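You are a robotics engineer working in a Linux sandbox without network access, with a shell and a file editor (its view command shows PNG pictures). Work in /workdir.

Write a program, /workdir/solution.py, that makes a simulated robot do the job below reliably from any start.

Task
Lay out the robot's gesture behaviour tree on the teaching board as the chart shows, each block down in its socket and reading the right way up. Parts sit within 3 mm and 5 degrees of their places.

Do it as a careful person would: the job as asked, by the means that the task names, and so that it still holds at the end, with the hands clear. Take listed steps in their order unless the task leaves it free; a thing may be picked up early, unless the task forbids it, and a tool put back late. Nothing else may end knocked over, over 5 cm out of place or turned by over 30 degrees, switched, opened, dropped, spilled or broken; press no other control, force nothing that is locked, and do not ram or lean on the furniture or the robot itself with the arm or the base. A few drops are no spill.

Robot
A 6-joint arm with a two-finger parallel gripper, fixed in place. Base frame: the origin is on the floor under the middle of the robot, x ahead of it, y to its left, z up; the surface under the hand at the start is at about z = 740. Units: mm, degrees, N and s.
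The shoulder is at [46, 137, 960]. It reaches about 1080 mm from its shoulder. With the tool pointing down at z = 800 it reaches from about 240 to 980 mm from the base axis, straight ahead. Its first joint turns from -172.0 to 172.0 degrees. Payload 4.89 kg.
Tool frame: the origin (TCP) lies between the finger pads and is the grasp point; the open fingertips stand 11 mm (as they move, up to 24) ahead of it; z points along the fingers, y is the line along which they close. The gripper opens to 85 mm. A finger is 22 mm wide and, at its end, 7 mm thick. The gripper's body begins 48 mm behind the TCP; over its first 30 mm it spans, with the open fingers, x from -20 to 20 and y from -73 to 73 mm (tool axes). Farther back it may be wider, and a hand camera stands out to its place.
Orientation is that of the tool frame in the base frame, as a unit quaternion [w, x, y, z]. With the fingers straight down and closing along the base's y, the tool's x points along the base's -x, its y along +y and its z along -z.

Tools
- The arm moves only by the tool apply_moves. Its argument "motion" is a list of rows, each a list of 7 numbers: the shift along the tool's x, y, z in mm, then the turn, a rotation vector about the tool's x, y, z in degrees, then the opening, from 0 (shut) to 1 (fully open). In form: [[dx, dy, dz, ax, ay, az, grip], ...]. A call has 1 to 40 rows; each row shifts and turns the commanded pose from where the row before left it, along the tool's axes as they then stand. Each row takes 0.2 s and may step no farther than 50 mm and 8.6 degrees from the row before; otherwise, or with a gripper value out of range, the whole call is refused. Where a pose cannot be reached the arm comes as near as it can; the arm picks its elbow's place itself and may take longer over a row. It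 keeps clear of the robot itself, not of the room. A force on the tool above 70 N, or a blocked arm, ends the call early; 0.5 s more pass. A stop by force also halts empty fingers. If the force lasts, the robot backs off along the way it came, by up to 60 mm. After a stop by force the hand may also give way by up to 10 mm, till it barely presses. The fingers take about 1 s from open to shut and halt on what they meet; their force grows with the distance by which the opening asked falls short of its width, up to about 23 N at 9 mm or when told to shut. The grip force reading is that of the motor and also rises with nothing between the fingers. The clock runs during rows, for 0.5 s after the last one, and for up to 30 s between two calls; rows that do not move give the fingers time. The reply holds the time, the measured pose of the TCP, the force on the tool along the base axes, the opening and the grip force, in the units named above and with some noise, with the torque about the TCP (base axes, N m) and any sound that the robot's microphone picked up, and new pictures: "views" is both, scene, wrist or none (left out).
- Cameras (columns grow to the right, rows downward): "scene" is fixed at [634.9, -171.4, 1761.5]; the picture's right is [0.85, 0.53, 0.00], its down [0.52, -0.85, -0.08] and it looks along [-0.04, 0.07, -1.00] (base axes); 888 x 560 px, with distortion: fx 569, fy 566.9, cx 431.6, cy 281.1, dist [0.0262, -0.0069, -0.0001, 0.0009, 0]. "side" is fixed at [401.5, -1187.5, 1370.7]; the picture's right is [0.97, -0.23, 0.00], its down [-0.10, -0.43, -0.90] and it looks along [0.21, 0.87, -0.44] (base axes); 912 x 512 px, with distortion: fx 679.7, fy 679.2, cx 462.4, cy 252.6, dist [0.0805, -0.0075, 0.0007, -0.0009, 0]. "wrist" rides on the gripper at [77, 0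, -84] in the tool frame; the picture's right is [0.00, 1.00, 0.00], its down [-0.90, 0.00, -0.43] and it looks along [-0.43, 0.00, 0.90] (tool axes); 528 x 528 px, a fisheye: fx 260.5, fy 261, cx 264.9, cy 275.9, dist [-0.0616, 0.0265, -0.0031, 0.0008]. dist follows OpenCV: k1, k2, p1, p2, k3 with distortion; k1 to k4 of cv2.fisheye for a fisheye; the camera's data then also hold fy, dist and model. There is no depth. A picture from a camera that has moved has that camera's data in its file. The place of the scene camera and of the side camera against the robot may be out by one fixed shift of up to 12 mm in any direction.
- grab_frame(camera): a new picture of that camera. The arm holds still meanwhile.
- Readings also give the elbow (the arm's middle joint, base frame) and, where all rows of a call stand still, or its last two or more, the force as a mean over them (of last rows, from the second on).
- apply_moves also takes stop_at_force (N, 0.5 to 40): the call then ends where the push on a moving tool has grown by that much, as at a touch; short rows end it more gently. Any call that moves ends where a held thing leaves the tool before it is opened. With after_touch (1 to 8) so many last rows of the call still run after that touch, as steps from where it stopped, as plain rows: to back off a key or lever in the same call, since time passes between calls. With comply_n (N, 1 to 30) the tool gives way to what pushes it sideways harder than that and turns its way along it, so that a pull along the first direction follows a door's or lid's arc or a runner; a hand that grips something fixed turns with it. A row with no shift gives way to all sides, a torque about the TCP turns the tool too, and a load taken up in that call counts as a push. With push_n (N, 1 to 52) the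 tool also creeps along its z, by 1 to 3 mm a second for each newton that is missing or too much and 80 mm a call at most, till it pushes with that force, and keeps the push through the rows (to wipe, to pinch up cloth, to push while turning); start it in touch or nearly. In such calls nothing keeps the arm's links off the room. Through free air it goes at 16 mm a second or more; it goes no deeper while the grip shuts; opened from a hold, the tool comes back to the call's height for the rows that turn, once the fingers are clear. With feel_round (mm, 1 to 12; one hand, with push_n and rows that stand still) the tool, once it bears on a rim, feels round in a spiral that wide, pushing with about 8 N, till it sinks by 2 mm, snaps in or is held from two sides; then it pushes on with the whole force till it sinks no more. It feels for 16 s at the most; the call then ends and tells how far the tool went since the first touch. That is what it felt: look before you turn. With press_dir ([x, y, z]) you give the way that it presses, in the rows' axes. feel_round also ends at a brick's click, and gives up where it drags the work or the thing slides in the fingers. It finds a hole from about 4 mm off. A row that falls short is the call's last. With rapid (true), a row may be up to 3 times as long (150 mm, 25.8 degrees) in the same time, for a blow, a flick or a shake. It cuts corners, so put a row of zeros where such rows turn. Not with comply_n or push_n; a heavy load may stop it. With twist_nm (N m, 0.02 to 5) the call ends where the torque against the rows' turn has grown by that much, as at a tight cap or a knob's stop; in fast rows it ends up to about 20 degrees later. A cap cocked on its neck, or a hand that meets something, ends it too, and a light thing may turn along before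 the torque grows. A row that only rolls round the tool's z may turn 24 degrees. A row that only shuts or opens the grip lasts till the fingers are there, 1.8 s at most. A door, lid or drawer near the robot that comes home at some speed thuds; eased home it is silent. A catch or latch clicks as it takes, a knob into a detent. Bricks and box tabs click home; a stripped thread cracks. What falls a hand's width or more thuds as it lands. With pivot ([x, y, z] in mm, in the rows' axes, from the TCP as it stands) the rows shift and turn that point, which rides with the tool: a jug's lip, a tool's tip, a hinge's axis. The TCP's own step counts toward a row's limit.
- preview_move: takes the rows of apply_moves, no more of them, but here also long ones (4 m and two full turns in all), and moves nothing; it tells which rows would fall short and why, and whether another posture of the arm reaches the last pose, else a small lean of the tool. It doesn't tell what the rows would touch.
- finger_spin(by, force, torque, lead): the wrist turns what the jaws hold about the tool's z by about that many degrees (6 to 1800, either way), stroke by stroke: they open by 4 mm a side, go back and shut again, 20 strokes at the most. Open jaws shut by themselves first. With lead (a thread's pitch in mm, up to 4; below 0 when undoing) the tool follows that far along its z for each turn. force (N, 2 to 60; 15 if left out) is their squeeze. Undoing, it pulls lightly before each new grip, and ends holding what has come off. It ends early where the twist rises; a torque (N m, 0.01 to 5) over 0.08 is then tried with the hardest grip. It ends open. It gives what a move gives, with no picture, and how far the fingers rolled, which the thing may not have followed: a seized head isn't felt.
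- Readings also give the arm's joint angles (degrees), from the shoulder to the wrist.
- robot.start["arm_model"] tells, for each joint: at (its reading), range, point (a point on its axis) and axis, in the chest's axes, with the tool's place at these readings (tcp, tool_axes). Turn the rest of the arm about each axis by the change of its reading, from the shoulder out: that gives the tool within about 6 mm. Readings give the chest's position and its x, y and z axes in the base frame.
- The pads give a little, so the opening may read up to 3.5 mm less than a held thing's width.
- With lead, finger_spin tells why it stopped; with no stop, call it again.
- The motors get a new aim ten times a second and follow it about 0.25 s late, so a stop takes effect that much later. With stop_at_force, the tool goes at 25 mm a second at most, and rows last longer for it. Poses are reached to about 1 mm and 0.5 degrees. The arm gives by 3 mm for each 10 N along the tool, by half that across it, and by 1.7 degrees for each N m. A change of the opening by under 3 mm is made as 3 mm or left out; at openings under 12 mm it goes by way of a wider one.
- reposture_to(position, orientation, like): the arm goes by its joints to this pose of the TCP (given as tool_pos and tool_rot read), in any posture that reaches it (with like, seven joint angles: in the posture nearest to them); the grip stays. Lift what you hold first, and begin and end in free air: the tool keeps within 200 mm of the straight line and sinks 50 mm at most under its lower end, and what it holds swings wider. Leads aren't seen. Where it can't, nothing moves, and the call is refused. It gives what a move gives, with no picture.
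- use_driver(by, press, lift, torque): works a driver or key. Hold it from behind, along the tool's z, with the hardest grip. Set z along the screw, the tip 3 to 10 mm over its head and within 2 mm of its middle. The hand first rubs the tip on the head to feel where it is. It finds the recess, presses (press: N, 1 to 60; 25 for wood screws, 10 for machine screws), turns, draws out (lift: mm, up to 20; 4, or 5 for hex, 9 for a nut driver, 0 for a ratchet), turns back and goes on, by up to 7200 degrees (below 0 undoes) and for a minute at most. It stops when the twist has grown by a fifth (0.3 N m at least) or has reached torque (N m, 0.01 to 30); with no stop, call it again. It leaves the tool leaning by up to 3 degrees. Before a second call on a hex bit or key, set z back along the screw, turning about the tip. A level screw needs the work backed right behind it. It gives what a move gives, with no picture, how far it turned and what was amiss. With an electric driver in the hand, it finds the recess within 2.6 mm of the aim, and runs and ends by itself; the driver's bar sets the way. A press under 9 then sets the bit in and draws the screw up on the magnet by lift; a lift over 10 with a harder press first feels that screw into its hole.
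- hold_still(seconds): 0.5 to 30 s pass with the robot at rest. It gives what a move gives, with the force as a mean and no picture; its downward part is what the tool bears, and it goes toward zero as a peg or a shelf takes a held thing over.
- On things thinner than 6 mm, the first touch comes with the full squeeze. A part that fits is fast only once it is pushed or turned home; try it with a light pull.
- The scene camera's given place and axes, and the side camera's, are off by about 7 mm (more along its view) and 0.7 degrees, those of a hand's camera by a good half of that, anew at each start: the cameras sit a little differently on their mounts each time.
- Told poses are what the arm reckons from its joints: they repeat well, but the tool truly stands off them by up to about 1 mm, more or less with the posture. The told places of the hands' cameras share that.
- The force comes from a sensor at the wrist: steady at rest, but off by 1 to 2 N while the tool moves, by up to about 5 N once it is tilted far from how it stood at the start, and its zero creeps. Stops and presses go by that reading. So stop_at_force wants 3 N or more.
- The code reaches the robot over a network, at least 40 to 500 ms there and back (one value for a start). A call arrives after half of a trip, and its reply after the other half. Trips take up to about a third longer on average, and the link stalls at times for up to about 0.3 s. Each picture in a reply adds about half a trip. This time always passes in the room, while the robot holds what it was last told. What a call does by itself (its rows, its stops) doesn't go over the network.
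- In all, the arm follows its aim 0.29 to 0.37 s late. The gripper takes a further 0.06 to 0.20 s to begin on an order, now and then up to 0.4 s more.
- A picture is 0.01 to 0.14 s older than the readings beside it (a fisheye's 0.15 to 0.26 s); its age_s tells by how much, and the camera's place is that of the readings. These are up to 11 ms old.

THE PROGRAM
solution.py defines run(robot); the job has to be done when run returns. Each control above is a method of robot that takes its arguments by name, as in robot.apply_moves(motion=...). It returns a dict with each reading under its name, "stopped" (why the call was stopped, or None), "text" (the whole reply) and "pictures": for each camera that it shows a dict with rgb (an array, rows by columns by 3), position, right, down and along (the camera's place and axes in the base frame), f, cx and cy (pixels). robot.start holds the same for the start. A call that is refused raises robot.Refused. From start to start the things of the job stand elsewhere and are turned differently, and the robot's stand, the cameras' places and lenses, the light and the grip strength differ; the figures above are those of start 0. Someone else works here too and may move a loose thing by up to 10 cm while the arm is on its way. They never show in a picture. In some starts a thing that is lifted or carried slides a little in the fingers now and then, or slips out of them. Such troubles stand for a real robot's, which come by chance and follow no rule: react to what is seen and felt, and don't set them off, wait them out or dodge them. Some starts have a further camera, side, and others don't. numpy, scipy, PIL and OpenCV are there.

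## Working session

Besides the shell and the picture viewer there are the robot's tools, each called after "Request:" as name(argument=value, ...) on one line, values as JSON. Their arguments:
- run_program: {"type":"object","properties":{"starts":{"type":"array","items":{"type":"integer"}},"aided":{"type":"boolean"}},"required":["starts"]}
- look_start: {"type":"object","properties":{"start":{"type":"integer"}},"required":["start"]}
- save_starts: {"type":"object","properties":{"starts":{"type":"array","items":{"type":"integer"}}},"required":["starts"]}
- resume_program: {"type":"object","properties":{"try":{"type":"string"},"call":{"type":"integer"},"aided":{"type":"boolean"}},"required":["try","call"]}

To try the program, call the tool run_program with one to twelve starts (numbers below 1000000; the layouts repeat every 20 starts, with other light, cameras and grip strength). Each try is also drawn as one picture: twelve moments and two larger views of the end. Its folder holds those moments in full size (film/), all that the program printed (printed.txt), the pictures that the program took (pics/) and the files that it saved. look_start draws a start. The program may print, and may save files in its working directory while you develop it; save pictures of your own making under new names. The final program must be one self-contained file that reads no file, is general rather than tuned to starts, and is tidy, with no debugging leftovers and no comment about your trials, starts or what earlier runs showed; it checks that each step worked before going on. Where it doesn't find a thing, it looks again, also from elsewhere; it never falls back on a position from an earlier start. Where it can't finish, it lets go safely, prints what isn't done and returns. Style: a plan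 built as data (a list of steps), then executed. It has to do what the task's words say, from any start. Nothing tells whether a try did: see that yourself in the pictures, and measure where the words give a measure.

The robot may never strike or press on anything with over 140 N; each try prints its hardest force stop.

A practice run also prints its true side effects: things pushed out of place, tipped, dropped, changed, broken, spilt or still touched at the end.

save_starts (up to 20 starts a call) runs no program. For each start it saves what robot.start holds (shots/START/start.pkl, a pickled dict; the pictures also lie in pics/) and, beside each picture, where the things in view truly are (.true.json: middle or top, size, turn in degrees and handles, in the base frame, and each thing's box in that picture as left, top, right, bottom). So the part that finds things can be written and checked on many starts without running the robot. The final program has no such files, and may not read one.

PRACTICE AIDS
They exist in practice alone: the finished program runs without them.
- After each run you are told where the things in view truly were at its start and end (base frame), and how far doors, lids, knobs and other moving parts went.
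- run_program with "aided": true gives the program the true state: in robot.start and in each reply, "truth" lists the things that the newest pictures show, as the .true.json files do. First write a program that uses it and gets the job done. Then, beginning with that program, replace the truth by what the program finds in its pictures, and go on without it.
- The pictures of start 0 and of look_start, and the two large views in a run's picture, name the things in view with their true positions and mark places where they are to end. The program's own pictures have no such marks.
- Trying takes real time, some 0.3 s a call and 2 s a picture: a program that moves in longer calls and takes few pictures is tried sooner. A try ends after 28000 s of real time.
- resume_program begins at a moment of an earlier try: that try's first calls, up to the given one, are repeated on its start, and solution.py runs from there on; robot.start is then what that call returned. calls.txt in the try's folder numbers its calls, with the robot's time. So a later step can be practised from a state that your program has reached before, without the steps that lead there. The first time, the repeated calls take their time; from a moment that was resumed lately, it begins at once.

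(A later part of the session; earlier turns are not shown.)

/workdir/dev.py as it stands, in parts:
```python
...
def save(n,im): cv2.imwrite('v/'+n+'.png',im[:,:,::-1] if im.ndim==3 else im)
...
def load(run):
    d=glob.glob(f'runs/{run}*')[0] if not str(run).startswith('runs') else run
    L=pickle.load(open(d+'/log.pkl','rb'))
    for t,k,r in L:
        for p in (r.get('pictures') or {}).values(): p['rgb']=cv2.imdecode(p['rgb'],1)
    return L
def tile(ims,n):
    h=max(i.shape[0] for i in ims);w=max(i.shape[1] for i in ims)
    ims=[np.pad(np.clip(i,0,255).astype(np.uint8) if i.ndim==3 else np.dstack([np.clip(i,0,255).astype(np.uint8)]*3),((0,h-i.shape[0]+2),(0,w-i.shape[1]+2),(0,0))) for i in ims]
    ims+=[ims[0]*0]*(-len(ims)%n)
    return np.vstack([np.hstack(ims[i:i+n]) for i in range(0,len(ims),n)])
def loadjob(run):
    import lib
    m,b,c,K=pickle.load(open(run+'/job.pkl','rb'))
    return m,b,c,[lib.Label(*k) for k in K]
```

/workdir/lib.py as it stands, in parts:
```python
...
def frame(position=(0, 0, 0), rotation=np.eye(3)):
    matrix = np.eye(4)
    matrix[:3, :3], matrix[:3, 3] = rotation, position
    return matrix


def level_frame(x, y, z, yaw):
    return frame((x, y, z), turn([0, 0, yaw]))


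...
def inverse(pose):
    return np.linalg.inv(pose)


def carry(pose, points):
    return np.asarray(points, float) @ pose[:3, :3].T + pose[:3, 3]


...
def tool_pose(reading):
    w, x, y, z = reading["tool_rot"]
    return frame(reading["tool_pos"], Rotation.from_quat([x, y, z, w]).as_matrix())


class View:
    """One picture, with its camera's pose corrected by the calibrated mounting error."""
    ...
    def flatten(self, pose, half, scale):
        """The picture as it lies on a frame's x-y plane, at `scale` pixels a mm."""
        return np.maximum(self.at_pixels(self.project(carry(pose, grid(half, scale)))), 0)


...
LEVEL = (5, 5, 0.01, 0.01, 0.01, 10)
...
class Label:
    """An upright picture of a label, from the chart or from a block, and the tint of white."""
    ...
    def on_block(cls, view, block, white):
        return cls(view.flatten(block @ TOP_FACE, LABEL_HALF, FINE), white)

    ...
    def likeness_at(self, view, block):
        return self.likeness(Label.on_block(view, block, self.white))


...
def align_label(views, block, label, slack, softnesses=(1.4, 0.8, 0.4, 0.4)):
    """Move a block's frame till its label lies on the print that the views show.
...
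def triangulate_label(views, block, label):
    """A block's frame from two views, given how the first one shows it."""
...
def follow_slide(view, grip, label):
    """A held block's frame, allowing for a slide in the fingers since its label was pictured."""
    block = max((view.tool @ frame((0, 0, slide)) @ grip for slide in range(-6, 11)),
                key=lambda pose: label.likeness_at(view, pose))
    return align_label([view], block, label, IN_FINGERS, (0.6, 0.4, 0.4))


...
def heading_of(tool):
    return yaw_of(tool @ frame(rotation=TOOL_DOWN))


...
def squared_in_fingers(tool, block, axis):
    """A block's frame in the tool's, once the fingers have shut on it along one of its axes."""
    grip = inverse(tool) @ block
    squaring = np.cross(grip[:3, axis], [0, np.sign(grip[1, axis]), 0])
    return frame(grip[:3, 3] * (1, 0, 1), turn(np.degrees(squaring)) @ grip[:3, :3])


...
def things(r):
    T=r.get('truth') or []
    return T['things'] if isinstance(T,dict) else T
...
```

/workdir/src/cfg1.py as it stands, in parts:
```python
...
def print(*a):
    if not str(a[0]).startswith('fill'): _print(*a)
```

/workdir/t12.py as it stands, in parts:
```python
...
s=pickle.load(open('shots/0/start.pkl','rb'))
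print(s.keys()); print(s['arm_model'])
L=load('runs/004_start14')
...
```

```bash
cd /workdir && cat > t24.py <<'E'
from lib import *
from dev import *
import sys
run=sys.argv[1]; a,b=int(sys.argv[2]),int(sys.argv[3])
L=load(run)
for i in range(a,b):
    t,k,r=L[i]
    print(i,t,len(k.get('motion',[])),{x:y for x,y in k.items() if x not in('motion',)},np.array(r['tool_pos']),round(heading_of(tool_pose(r))),r['width'],r['contact_force'],str(r['stopped'])[:60],round(r['time_s']))
E
python t24.py runs/008_start19 30 54; sed -n 1,45p runs/008_start19/txt.txt | cut -c1-170; python t24.py runs/008_start18 111 126
```

```text
30 fill1/examine 11 {'views': 'wrist'} [686.3 195.5 824.6] -1 52.6 [-0.6, -0.1, -0.2] None 91
31 fill1/examine 7 {'views': 'wrist'} [617.2 152.2 824.8] -2 52.6 [0.3, 0.3, -0.1] None 94
32 fill1/pick 4 {'views': 'none'} [617.2 152.2 824.8] -2 55.8 [0.4, 0.5, -0.4] None 96
33 fill1/pick 13 {'views': 'none', 'stop_at_force': 5.0} [616.6 153.1 771.6] -1 55.8 [-0.6, 0.0, 0.3] None 99
34 fill1/pick 2 {'views': 'wrist'} [616.2 153.  771.9] -1 40.2 [0.3, 0.4, 0.6] None 101
35 fill1/pick 4 {'views': 'none'} [616.4 153.2 811.6] -1 40.2 [-0.3, 0.3, -0.8] None 102
36 free_hand 2 {'views': 'none'} [616.4 153.2 811.6] -1 40.2 [-0.4, 0.3, -0.6] None 104
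37 free_hand/park 12 {'views': 'none'} [ 411.9 -121.2  810.9] 2 40.2 [-0.1, 0.2, -0.7] None 107
38 free_hand/park 18 {'views': 'none', 'stop_at_force': 5.0} [ 412.6 -121.6  768.3] 3 40.2 [0.4, 0.1, 0.9] stopped in row 17: the force on the tool changed by as much  111
39 free_hand/park/release 2 {'views': 'none'} [ 412.6 -121.6  768.3] 3 52.6 [-0.1, 0.4, 0.2] None 113
40 free_hand/park/release 5 {'views': 'none'} [ 412.5 -121.7  824.7] 3 52.6 [0.2, -0.1, -0.7] None 114
41 free_hand/release 2 {'views': 'none'} [ 412.6 -121.7  824.7] 3 52.6 [0.0, -0.1, -0.6] None 116
42 fill1/examine 7 {'views': 'wrist'} [478.9 -73.5 823.9] 3 52.6 [-0.8, -0.7, 0.2] None 118
43 fill1/examine 6 {'views': 'wrist'} [ 483.2 -163.8  824. ] 3 52.6 [-0.6, 0.4, 0.1] None 121
44 fill1/examine 5 {'views': 'wrist'} [ 503.5 -117.6  824.5] 3 52.6 [-0.3, -0.4, -0.1] None 123
45 fill1/examine 7 {'views': 'wrist'} [ 412.1 -122.   823.9] 3 52.6 [0.5, 0.0, -0.3] None 126
46 fill1/pick 3 {'views': 'none'} [ 411.9 -122.2  824.9] 3 55.8 [0.0, 0.7, -0.4] None 128
47 fill1/pick 14 {'views': 'none', 'stop_at_force': 5.0} [ 411.9 -121.7  767.8] 3 55.8 [0.2, 0.1, 0.3] None 131
48 fill1/pick 2 {'views': 'wrist'} [ 411.9 -121.6  767.9] 3 40.2 [0.3, -0.2, 0.4] None 133
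49 fill1/pick 5 {'views': 'none'} [ 411.9 -121.4  811.3] 3 40.2 [-0.1, 0.3, -1.0] None 135
50 fill1/insert1/aim1 10 {'views': 'wrist'} [638.3  28.  811.8] 2 40.2 [-0.8, -0.1, -0.4] None 138
51 fill1/insert1 4 {'views': 'none'} [639.3  28.2 794.8] 3 40.2 [0.0, 0.4, -0.2] None 140
52 fill1/insert1 6 {'views': 'none', 'stop_at_force': 5.0} [639.2  28.  785.3] 3 40.2 [0.2, 0.3, 1.5] stopped in row 6: the force on the tool changed by as much a 141
53 fill1/insert1/release 2 {'views': 'none'} [639.2  28.1 785.3] 3 52.6 [-0.1, 0.3, 0.9] None 143
8 calibrate_camera | [ 0.52  1.43 -0.18  0.03  0.45  0.09] [ 599.93 -112.98  758.26] -87.55
14 read_chart | [0, 1, 2, 3, 0, 0, 6, 7, 8, 9, 10, 7, 12] [-16.05 295.82 101.73]
18 fill0/examine | err [-0.4   0.   -0.42] yaw -0.01 tilt 0.0 0 None 
23 fill0/insert0/aim0 | board [ 0.13 -0.02 -0.17] -0.01 0.99 170
23 fill0/insert0/aim0 | grip [ 0.    0.14 -0.07] [-0.35 -0.    0.  ] lk 0.83 0.65 err [-0.28 -0.45 -0.19]
26 fill0/insert0/release | down [ 0.35 -0.16  0.36] [-2.9, -0.8, 2.5] None
30 fill0/examine | board [-0.13 -0.5  -0.17] -0.02 0.97 99
30 fill0/examine | err [-0.55 -0.29 -0.96] yaw 0.34 tilt 0.0 0 0 [-0.43  0.31 -0.22]
32 fill1/examine | err [-1.06 -0.39 -0.45] yaw 0.36 tilt 0.0 0 None 
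36 fill1 | TROUBLE the block has to be set down and gripped anew
46 fill1/examine | err [-1.14  0.16 -0.23] yaw 0.02 tilt 0.0 0 None 
51 fill1/insert1/aim1 | board [ 0.48  0.18 -0.01] 0.04 0.99 145
51 fill1/insert1/aim1 | grip [-0.    0.16 -2.97] [ 0.55 -0.    0.  ] lk 0.81 0.85 err [-0.54 -0.18 -0.3 ]
53 fill1/insert1/release | down [-0.25 -0.48  0.94] [0.2, 0.3, 1.5] stopped in row 6: the force on the tool changed by as much a
57 fill1/examine | board [-0.2  -0.28 -0.11] -0.06 1.0 85
57 fill1/examine | err [-1.1   0.1  -0.79] yaw -0.33 tilt 0.0 0 1 [ 0.03 -0.4  -0.05]
59 fill2/examine | err [-0.45 -0.56 -0.33] yaw -0.34 tilt 0.0 0 None 
64 fill2/insert2/aim2 | board [-0.16  0.67 -0.02] 0.08 0.97 162
64 fill2/insert2/aim2 | grip [-0.    0.24 -0.51] [-0.33 -0.    0.  ] lk 0.81 0.73 err [-1.17  0.29 -0.95]
66 fill2/insert2/release | down [-0.27 -0.14 -0.  ] [-0.3, 0.3, 3.1] None
70 fill2/examine | board [ 0.08 -0.45 -0.12] -0.09 0.99 95
70 fill2/examine | err [-0.38 -0.27 -0.99] yaw -0.1 tilt 0.0 0 2 [-0.33 -0.54 -0.24]
72 fill3/examine | err [-1.11  0.26 -0.41] yaw 0.24 tilt 0.0 0 None 
77 fill3/insert3/aim3 | board [-0.28  0.44  0.04] 0.07 0.98 175
77 fill3/insert3/aim3 | grip [-0.   -0.11  0.13] [0.34 0.   0.  ] lk 0.9 0.71 err [-0.91  0.13 -0.18]
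79 fill3/insert3/release | down [-0.52 -0.31  0.86] [-0.1, 0.0, 0.7] stopped in row 6: the force on the tool changed by as much a
83 fill3/examine | board [-0.22 -0.14 -0.15] 0.0 1.0 112
83 fill3/examine | err [-0.65 -0.17 -0.57] yaw 0.38 tilt 0.0 0 3 [ 0.04 -0.1   0.17]
85 fill4/examine | err [-1.08 -0.29 -1.19] yaw 0.45 tilt 0.0 0 None 
90 fill4/insert4/aim4 | board [0.58 0.11 0.03] 0.02 0.99 143
90 fill4/insert4/aim4 | grip [ 0.   -0.95  1.04] [-1.02  0.    0.  ] lk 0.76 0.61 err [-1.64 -0.14 -0.74]
94 fill4/insert4/release | down [-2.31 -1.67  0.99] [-0.8, 0.8, 1.3] stopped in row 3: it sank and bears again, or is held from t
98 fill4/examine | board [-0.68 -1.2  -0.06] 0.07 0.97 93
98 fill4/examine | err [-0.06 -0.42 -0.91] yaw 0.3 tilt 0.0 0 4 [ 0.17 -0.04 -0.16]
100 fill5/examine | err [-0.64 -1.   -1.53] yaw 0.22 tilt 0.0 0 None 
104 fill5 | TROUBLE the block has to be set down and gripped anew
112 fill5/examine | err [-1.02  0.61 -0.42] yaw -0.09 tilt 0.0 0 None 
117 fill5/insert5/aim5 | board [-0.31  0.5   0.05] -0.04 1.0 136
117 fill5/insert5/aim5 | grip [ 0.   -1.02  1.7 ] [-0.42  0.    0.  ] lk 0.72 0.64 err [-2.25  0.22  1.17]
121 fill5/insert5/release | down [-2.46 -1.47  2.3 ] [0.0, 0.5, 1.2] stopped in row 3: it sank and bears again, or is held from t
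125 fill5/examine | board [-1.06 -1.01 -0.12] 0.02 1.0 118
125 fill5/examine | err [-0.67 -0.52 -0.04] yaw 0.53 tilt 0.0 0 5 [-0.06  0.18  0.7 ]
127 fill6/examine | err [-1.19  0.1  -0.21] yaw 0.68 tilt 0.0 0 None 
132 fill6/insert6/aim6 | board [0.7  0.09 0.15] -0.08 0.99 88
132 fill6/insert6/aim6 | grip [ 0.    0.07 -0.33] [ 0.29 -0.    0.  ] lk 0.87 0.79 err [-1.55 -0.27 -0.64]
111 fill7/examine 6 {'views': 'wrist'} [678.5  71.8 825.2] 4 52.0 [0.4, 1.2, 0.2] None 283
112 fill7/pick 4 {'views': 'none'} [678.7  71.9 824.3] 5 56.0 [0.0, 0.3, 0.5] None 285
113 fill7/pick 13 {'views': 'none', 'stop_at_force': 5.0} [678.9  71.8 771.9] 4 56.0 [0.2, 0.0, 0.6] None 288
114 fill7/pick 2 {'views': 'wrist'} [678.9  71.8 771.9] 4 0.0 [0.3, 0.3, 0.2] None 290
115 free_hand/release 2 {'views': 'none'} [678.9  71.8 771.9] 4 12.0 [0.2, 0.2, 0.4] None 292
116 free_hand/release 5 {'views': 'none'} [678.3  71.7 824.1] 4 12.0 [-0.1, 0.5, 0.0] None 294
117 fill7/search 7 {'views': 'wrist'} [738.1  72.1 867.8] 1 12.0 [0.0, 0.2, 0.7] None 296
118 fill7/examine 19 {'views': 'wrist'} [595.4  87.8 824.1] 97 12.0 [0.1, 0.1, 1.1] None 302
119 fill7/examine 6 {'views': 'wrist'} [648.3  24.5 824. ] 97 12.0 [-0.4, 0.3, 0.2] None 304
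120 fill7/pick 3 {'views': 'none'} [648.2  24.5 824. ] 97 40.0 [-0.4, 0.3, 0.4] None 307
121 fill7/pick 12 {'views': 'none', 'stop_at_force': 5.0} [648.5  24.3 774.2] 97 40.0 [-0.2, 0.1, 0.7] None 310
122 fill7/pick 2 {'views': 'wrist'} [648.6  24.3 774.3] 97 24.0 [-0.2, 0.3, 0.9] None 312
123 fill7/pick 4 {'views': 'none'} [648.8  24.6 813.5] 97 24.0 [-0.1, 0.5, -0.4] None 313
124 free_hand 2 {'views': 'none'} [648.9  24.6 813.4] 97 24.0 [-0.1, 0.4, -0.5] None 315
125 free_hand/park 13 {'views': 'none'} [ 391.9 -269.   813.5] 91 24.0 [0.5, 0.5, 0.4] None 318
```

```bash
cd /workdir && cat > t25.py <<'E'
from lib import *
from dev import *
import sys
run=sys.argv[1]
L=load(run); mount,board,chart,K=loadjob(run)
ims=[]
for i in map(int,sys.argv[2:]):
    ims.append(L[i][2]['pictures']['wrist']['rgb'])
save('a',tile(ims,3))
E
python t25.py runs/008_start19 34 48 50 102 114 116
```

```text
(no output)
```

View /workdir/v/a.png

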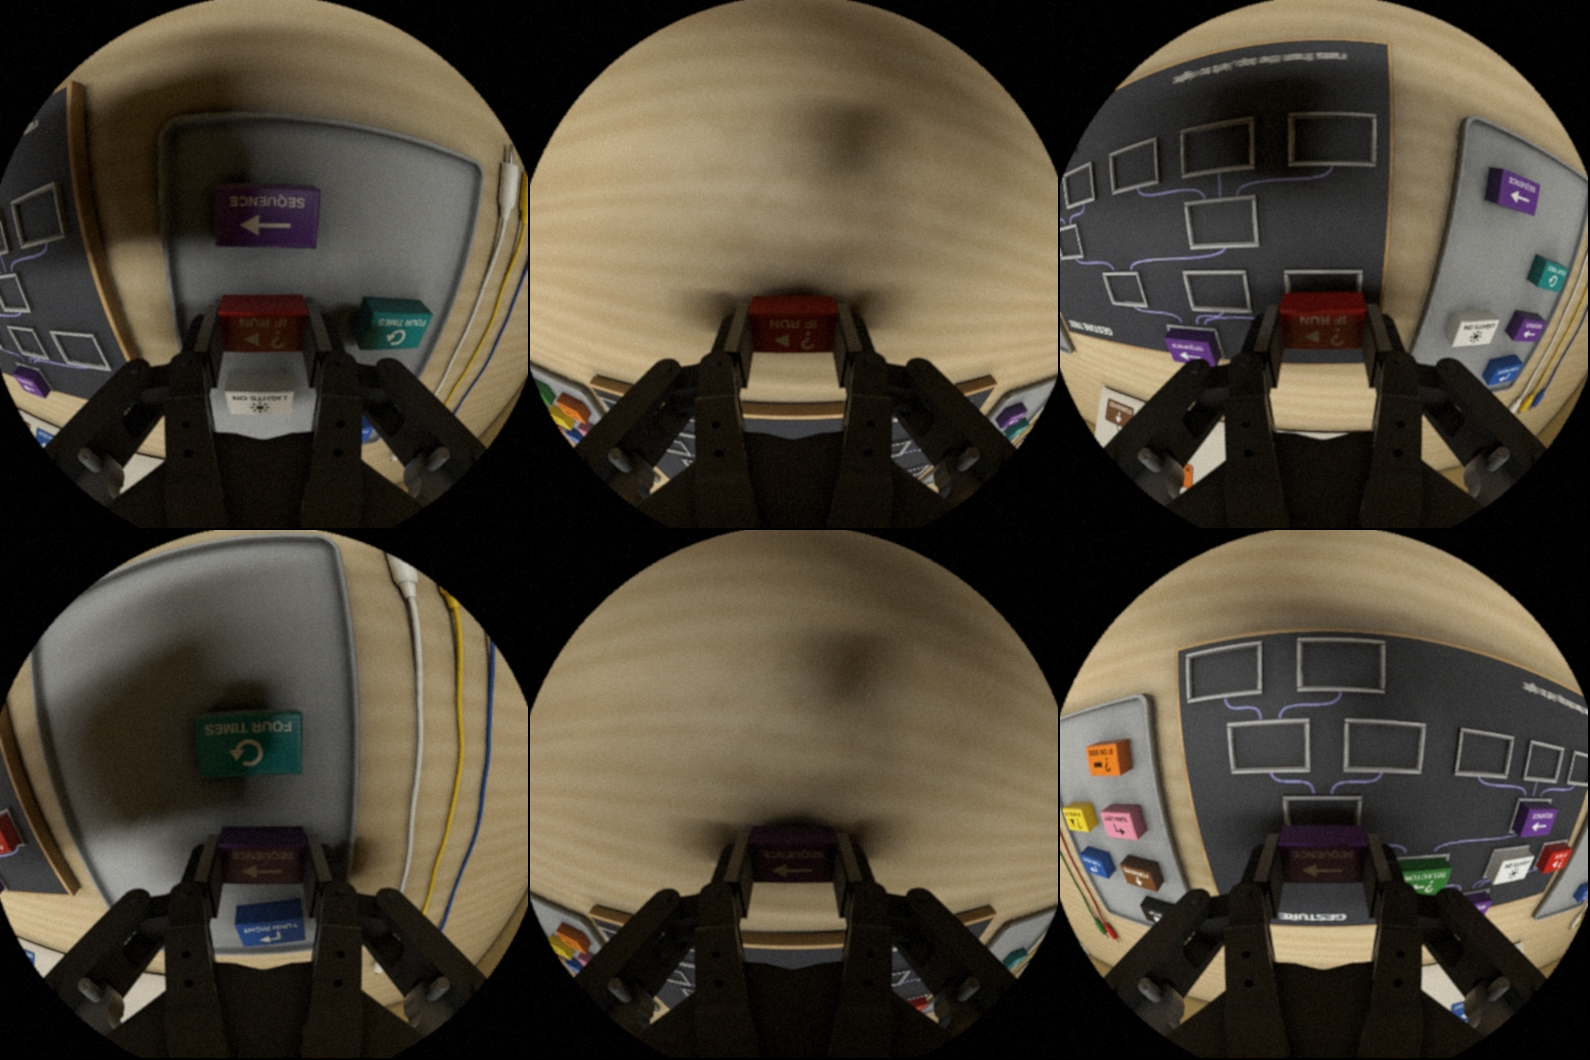

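```bash
cd /workdir && cat > t26.py <<'E'
from lib import *
from dev import *
import sys,glob
ims=[]
for run in sys.argv[1:]:
    L=load(run); mount,board,chart,K=loadjob(run)
    out=[]
    for i,(t,k,r) in enumerate(L):
        if t.endswith('/pick') and k.get('views')=='wrist' and r['width']>38:
            n=int(t.split('/')[0][4:]); card=K[n]
            V=[View(L[j][2],mount=mount) for j in (i-4,i-3)]
            v=View(r,mount=mount)
            T=min([x for x in things(L[i-3][2]) if x['name'].endswith('block')],key=lambda x:np.linalg.norm(np.array(x['centre'])-r['tool_pos']))
            p0=align_label([V[0]],level_frame(*T['centre'],T['yaw']),card,LEVEL)
            pose=triangulate_label(V,p0,card)
            g=squared_in_fingers(v.tool,pose,0)
            a=card.likeness_at(v,v.tool@g)
            p=follow_slide(v,g,card)
            d=(inverse(v.tool)@p)[:3,3]-g[:3,3]
            out.append('%d:%.2f/%.2f(%.1f,%.1f)'%(n,a,card.likeness_at(v,p),d[0],d[2]))
    print(run,' '.join(out))
E
python t26.py runs/008_start*
```

```text
runs/008_start15 0:0.76/0.88(-0.1,-0.3) 1:0.69/0.83(-0.9,0.5) 2:0.63/0.83(0.7,-1.4) 3:0.69/0.79(0.6,-1.1) 4:0.73/0.76(-0.0,0.3) 5:0.73/0.77(-0.4,0.1) 6:0.84/0.90(1.6,-1.4) 7:0.74/0.89(0.9,-1.5) 8:0.77/0.87(0.3,-0.3) 9:0.80/0.92(1.2,-1.2) 10:0.73/0.74(0.4,-0.2) 11:0.88/0.88(0.8,-0.7) 12:0.75/0.89(1.5,-0.6)
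runs/008_start16 0:0.85/0.88(0.5,-0.3) 1:0.74/0.86(-0.5,0.1) 2:0.78/0.81(1.2,-1.2) 3:0.74/0.80(0.6,-0.8) 4:0.71/0.78(0.2,-0.5) 5:0.79/0.80(0.1,-0.0) 6:0.88/0.91(1.4,-1.7) 7:0.82/0.89(1.0,-0.6) 8:0.89/0.91(0.6,-0.8) 9:0.83/0.90(1.3,-0.9) 10:0.59/0.74(0.6,-0.4) 11:0.88/0.89(0.9,-1.2) 12:0.61/0.87(1.3,-0.5)
runs/008_start18 0:0.84/0.88(-0.3,0.0) 1:0.80/0.84(-0.2,0.6) 2:0.47/0.81(0.7,-1.8) 3:0.80/0.82(0.2,-0.0) 4:0.77/0.79(0.2,-0.3) 5:0.61/0.83(-0.0,-0.8) 6:0.84/0.91(2.1,-3.0) 7:0.84/0.90(0.9,-1.5) 8:0.75/0.89(0.5,-1.1) 9:0.87/0.91(0.5,-0.7) 10:0.71/0.75(0.3,-0.3) 11:0.85/0.91(0.9,-1.4) 12:0.89/0.91(1.6,-1.4)
runs/008_start19 0:0.73/0.78(-0.5,0.9) 1:0.29/0.76(-0.2,1.9) 1:0.85/0.86(-0.6,0.9) 2:0.60/0.65(1.0,-0.9) 3:0.70/0.72(-0.0,-0.0) 4:0.61/0.65(-0.2,-0.4) 5:0.14/0.67(-0.6,-0.9) 5:0.66/0.67(-0.8,0.4) 6:0.79/0.84(1.8,-1.9) 7:0.80/0.79(1.0,-0.9) 8:0.72/0.73(0.6,-0.4) 9:0.72/0.77(0.4,-0.1) 10:0.39/0.61(0.5,0.0) 11:0.81/0.81(0.7,-0.4) 12:0.65/0.73(1.9,-1.4)
runs/008_start20 0:0.58/0.77(0.4,-1.1) 1:0.70/0.79(0.3,0.3) 2:0.71/0.73(0.8,-1.2) 3:0.69/0.74(0.8,-0.8) 4:0.61/0.66(-0.0,-0.6) 5:0.50/0.72(0.3,-1.1) 6:0.86/0.88(1.3,-1.7) 7:0.58/0.67(0.8,-1.1) 8:0.79/0.82(0.4,-0.7) 9:0.78/0.89(1.2,-0.7) 10:0.56/0.65(1.2,-1.3) 11:0.70/0.85(1.3,-1.1) 12:0.74/0.82(1.3,-1.4)
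runs/008_start21 0:0.63/0.83(-0.3,-0.4) 1:0.81/0.81(-0.2,0.3) 2:0.71/0.76(0.9,-1.1) 3:0.78/0.79(0.5,-0.3) 4:0.70/0.73(0.0,-0.1) 5:0.70/0.73(-0.1,-0.2) 6:0.85/0.88(2.1,-2.3) 7:0.84/0.85(0.9,-1.3) 8:0.73/0.82(0.5,-0.0) 9:0.84/0.89(1.1,-1.5) 10:0.54/0.75(0.2,-1.0) 11:0.79/0.84(0.6,-1.1) 12:0.85/0.89(1.0,-0.9)
runs/008_start22 0:0.78/0.92(-0.0,0.5) 1:0.82/0.86(-0.5,0.4) 2:0.79/0.80(0.8,-1.3) 3:0.69/0.82(0.0,0.6) 4:0.76/0.81(-0.0,0.4) 5:0.64/0.81(0.5,-1.1) 6:0.89/0.90(2.6,-3.2) 7:0.88/0.89(0.0,-0.2) 8:0.90/0.90(0.3,-0.4) 9:0.88/0.90(0.8,-0.7) 10:0.75/0.82(0.5,-1.2) 11:0.90/0.92(0.9,-1.0) 12:0.89/0.90(1.3,-1.4)
runs/008_start23 0:0.80/0.85(0.4,-0.8) 1:0.63/0.78(-0.6,1.2) 2:0.60/0.78(1.4,-1.6) 3:0.66/0.76(0.8,-0.4) 4:0.42/0.73(0.1,-0.9) 5:0.62/0.77(0.2,-0.8) 5:0.86/0.89(0.2,-0.4) 6:0.91/0.90(1.5,-1.7) 7:0.80/0.88(1.1,-0.8) 8:0.80/0.84(0.4,-0.2) 9:0.87/0.89(1.3,-1.2) 10:0.64/0.72(1.2,-1.9) 11:0.75/0.88(1.3,-0.7) 12:0.80/0.85(1.6,-1.8)
```

```bash
cd /workdir && cat > t27.py <<'E'
import lib
from lib import *
from dev import *
import sys,glob
R=[]
for run in sys.argv[1:]:
    L=load(run); mount,board,chart,K=loadjob(run)
    for i,(t,k,r) in enumerate(L):
        if t.endswith('/pick') and k.get('views')=='wrist' and r['width']>38 and '/aim' in L[i+2][0] and L[i+2][2]['width']>38 and L[i+2][2].get('pictures'):
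            n=int(t.split('/')[0][4:]); card=K[n]
            v=View(r,mount=mount); w=View(L[i+2][2],mount=mount)
            def tr(r):
                T=min([x for x in things(r) if x['name'].endswith('block')],key=lambda x:np.linalg.norm(np.array(x['centre'])-r['tool_pos']))
                return inverse(tool_pose(r))@level_frame(*T['centre'],T['yaw']),T['tilt']
            (a,_),(b,tl)=tr(r),tr(L[i+2][2])
            g=squared_in_fingers(v.tool,v.tool@a,0)
            lab=Label.on_block(v,v.tool@g,card.white)
            row=[*(b-a)[[0,2],3],tl]
            for sl in (0.3,0.1,0.03):
                lib.IN_FINGERS=(0.3,sl*5/3,4,0.7,0.3,0.3) if sl==0.3 else (0.3,sl,4,0.7,0.3,0.3)
                p=follow_slide(w,g,lab)
                row+=list(((inverse(w.tool)@p)-g)[[0,2],3])
            R.append(row)
            if abs(row[0])>.5 or abs(row[1])>1 or abs(row[3]-row[0])>.6: print(run[-9:],n,np.array(row))
R=np.array(R); print(len(R),R.std(0)); 
for j in (3,5,7): print((R[:,j:j+2]-R[:,:2]).std(0),np.abs(R[:,j:j+2]-R[:,:2]).max(0))
E
python t27.py runs/008_start* runs/006* runs/005*
```

```text
8_start15 3 [ 0.38  1.5   1.   -0.22  1.87 -0.03  1.68  0.04  1.61]
8_start15 4 [ 0.53 -0.1   0.    0.14 -0.09  0.06 -0.    0.04  0.01]
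8_start15 5 [0.16 2.1  1.   0.02 2.51 0.16 2.37 0.18 2.35]
8_start15 8 [ 0.62  0.4   0.   -0.04 -0.31 -0.14 -0.21 -0.18 -0.18]
8_start15 9 [-0.67 -0.5   1.   -0.2  -0.43 -0.14 -0.5  -0.1  -0.53]
8_start15 10 [ 0.43  2.6   0.    0.09  2.74 -0.01  2.84 -0.04  2.87]
8_start15 11 [-0.35  0.1   1.    0.31 -0.42  0.11 -0.22 -0.02 -0.1 ]
8_start16 0 [-0.6  -0.1   0.    0.01 -0.38  0.13 -0.5   0.16 -0.53]
8_start16 3 [ 0.51  0.2   0.   -0.21 -0.02 -0.07 -0.17 -0.02 -0.22]
8_start16 5 [ 0.55 -0.2   0.    0.37 -0.01  0.03  0.34 -0.05  0.43]
8_start16 6 [-0.52 -0.5   1.    0.4  -0.28  0.19 -0.07 -0.02  0.14]
8_start16 9 [ 0.75 -0.29  0.   -0.13 -0.18 -0.07 -0.25 -0.05 -0.27]
8_start16 11 [-0.56  0.1   0.   -0.15  0.14 -0.05  0.04 -0.   -0.  ]
8_start16 12 [ 0.7  -0.4   0.   -0.11 -0.17 -0.03 -0.26  0.   -0.29]
8_start18 0 [-0.23 -0.2   0.    0.47 -0.09  0.16  0.24  0.08  0.33]
8_start18 2 [-0.82 -0.4   0.   -0.23 -0.11 -0.05 -0.31  0.03 -0.4 ]
8_start18 6 [-0.55  0.5   0.    0.26 -0.11  0.08  0.08 -0.02  0.18]
8_start18 10 [-0.57  0.1   0.   -0.17 -0.19 -0.01 -0.37  0.06 -0.44]
8_start19 1 [ 0.4   2.91  1.    0.01  2.74 -0.09  2.84 -0.1   2.86]
8_start19 2 [-0.96 -0.1   0.   -0.15  0.5   0.06  0.26  0.13  0.18]
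8_start19 5 [-0.23 -0.09  0.    0.85 -1.66 -0.08 -0.65 -0.18 -0.54]
8_start19 7 [-0.05 -0.01  0.    0.91 -0.33  0.55  0.07  0.23  0.41]
8_start19 10 [ 0.02  2.1   0.    0.31  1.96 -0.07  2.39 -0.16  2.48]
8_start19 12 [-0.47  2.49  0.   -0.57  2.51 -0.21  2.1   0.04  1.82]
8_start20 0 [-0.16 -0.09  1.    0.56 -0.46  0.21 -0.08  0.08  0.06]
8_start20 3 [ 0.83 -0.19  0.    0.04  0.16 -0.03  0.23 -0.06  0.27]
8_start20 4 [ 0.79  0.5   1.    0.73  0.16  0.33  0.6  -0.04  1.  ]
8_start20 8 [-0.44  0.4   0.    0.2   0.07  0.11  0.16  0.07  0.2 ]
8_start21 3 [-0.5   0.1   0.   -0.42  0.02 -0.2  -0.23  0.08 -0.55]
8_start21 12 [ 0.21  1.6   0.    0.07  2.03 -0.01  2.13 -0.06  2.19]
8_start22 0 [-0.51 -0.19  0.    0.07 -0.03  0.06 -0.02  0.06 -0.02]
8_start22 2 [ 0.51  0.5   1.    0.2   0.15  0.04  0.34 -0.03  0.42]
8_start22 4 [-0.44 -0.1   0.    0.25 -0.75  0.05 -0.51  0.   -0.47]
8_start22 9 [-0.55  0.3   1.    0.04 -0.01 -0.04  0.08 -0.07  0.11]
8_start23 0 [-0.2  -0.49  0.    0.92 -0.26  0.62  0.08  0.06  0.73]
8_start23 1 [ 0.9  -0.1   1.    0.36  0.05  0.07  0.38 -0.05  0.5 ]
8_start23 2 [-0.68  0.01  0.   -0.16  0.27 -0.04  0.13  0.02  0.07]
8_start23 8 [-0.67 -0.    0.   -0.15  0.27 -0.07  0.19 -0.04  0.15]
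8_start23 11 [ 0.78  0.4   0.   -0.04  0.11  0.06  0.    0.1  -0.04]
6_start10 1 [-0.53 -0.3   0.    0.2  -0.25  0.06 -0.1   0.02 -0.06]
6_start10 3 [ 0.46 -0.1   0.   -0.25  0.32 -0.03  0.09  0.05  0.  ]
6_start10 5 [-0.72  0.4   1.    0.07 -0.3  -0.02 -0.21 -0.04 -0.18]
6_start10 7 [-0.24 -0.1   0.    0.51  0.15  0.26  0.42  0.04  0.66]
6_start14 1 [-0.94  0.49  0.   -0.59  0.25 -0.32 -0.04 -0.01 -0.37]
6_start14 3 [-0.86 -0.3   0.   -0.32  0.01 -0.13 -0.2   0.02 -0.37]
6_start14 4 [-0.21 -0.2   0.    0.46 -0.39  0.15 -0.04 -0.04  0.17]
6_start14 5 [ 0.84 -0.21  0.    0.13 -0.35 -0.02 -0.19 -0.06 -0.15]
6_start14 8 [-0.81  0.1   0.    0.2   0.06  0.08  0.21  0.    0.29]
6_start14 10 [ 0.61 -0.2   0.    0.03 -0.57  0.02 -0.56  0.01 -0.55]
6_start14 11 [-0.39 -0.3   0.    0.32 -0.03  0.15  0.16 -0.02  0.35]
06_start7 2 [ 0.7  -0.2   0.    0.12  0.02  0.05  0.11  0.    0.15]
06_start7 4 [ 0.51  0.41  1.    0.2  -0.34  0.08 -0.21  0.03 -0.17]
06_start7 5 [ 0.91  0.4   0.    0.09  0.3  -0.02  0.41 -0.05  0.45]
06_start7 9 [ 0.04  1.4   1.    0.3   1.48  0.16  1.64 -0.22  2.05]
06_start7 12 [ 0.55  0.21  0.    0.19  0.03  0.02  0.22 -0.09  0.34]
06_start9 4 [ 0.44  0.5   0.   -0.24  0.31 -0.01  0.07  0.04  0.02]
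06_start9 6 [-0.42  3.91  1.   -0.06  3.83  0.02  3.74  0.07  3.69]
156 [0.41 0.64 0.35 0.27 0.66 0.12 0.64 0.06 0.67]
[0.44 0.39] [1.12 1.57]
[0.41 0.39] [1.01 1.06]
[0.43 0.44] [1.09 1.22]
```

```bash
cd /workdir && cat > t28.py <<'E'
from lib import *
from dev import *
ims=[]
for s in (18,15):
    L=load('runs/008_start%d'%s); r=L[0][2]; mount,board,chart,K=loadjob('runs/008_start%d'%s)
    v=View(r,'scene'); im=np.ascontiguousarray(v.flatten(frame((550,-150,740)),(450,650),0.7).clip(0,255).astype(np.uint8))
    for u in (-140,0,140):
        for w in (-188,-225):
            p=carry(board,(u,w,0)); cv2.circle(im,(int((p[0]-100)*.7),int((500-p[1])*.7)),4,(255,0,0),-1)
    for x in range(100,1000,100): cv2.putText(im,str(x),(int((x-100)*.7),20),0,.4,(255,255,0)); cv2.line(im,(int((x-100)*.7),20),(int((x-100)*.7),40),(255,255,0))
    ims.append(im)
save('a',tile(ims,2))
print(L[0][2]['arm_model'])
E
python t28.py
```

```text
{'at': [-38.3, 10.56, 0.0, 88.97, 99.55, 90.03, -38.33], 'range': [[-170.0, 170.0], [-95.0, 112.0], [0.0, 0.0], [2.0, 164.0], [-66.0, 273.0], [-170.0, 170.0], [-175.0, 175.0]], 'point': [[60.0, 0.0, 0.0], [145.5, 108.3, 0.0], [145.5, 108.3, 0.0], [125.5, -42.8, 417.8], [428.9, -282.3, 352.9], [507.6, -182.7, 352.9], [586.0, -244.7, 252.9]], 'axis': [[0.0, 0.0, 1.0], [0.6197, 0.7848, 0.0], [0.0, 0.0, 0.0], [0.6197, 0.7848, 0.0], [-0.6197, -0.7848, 0.0], [-0.7848, 0.6197, -0.0003], [-0.0001, -0.0006, -1.0]], 'slides': [False, False, False, False, False, False, False], 'tcp': [586.0, -244.8, 110.9], 'tool_axes': [[-1.0, -0.0006, 0.0001], [-0.0006, 1.0, -0.0006], [-0.0001, -0.0006, -1.0]]}
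```

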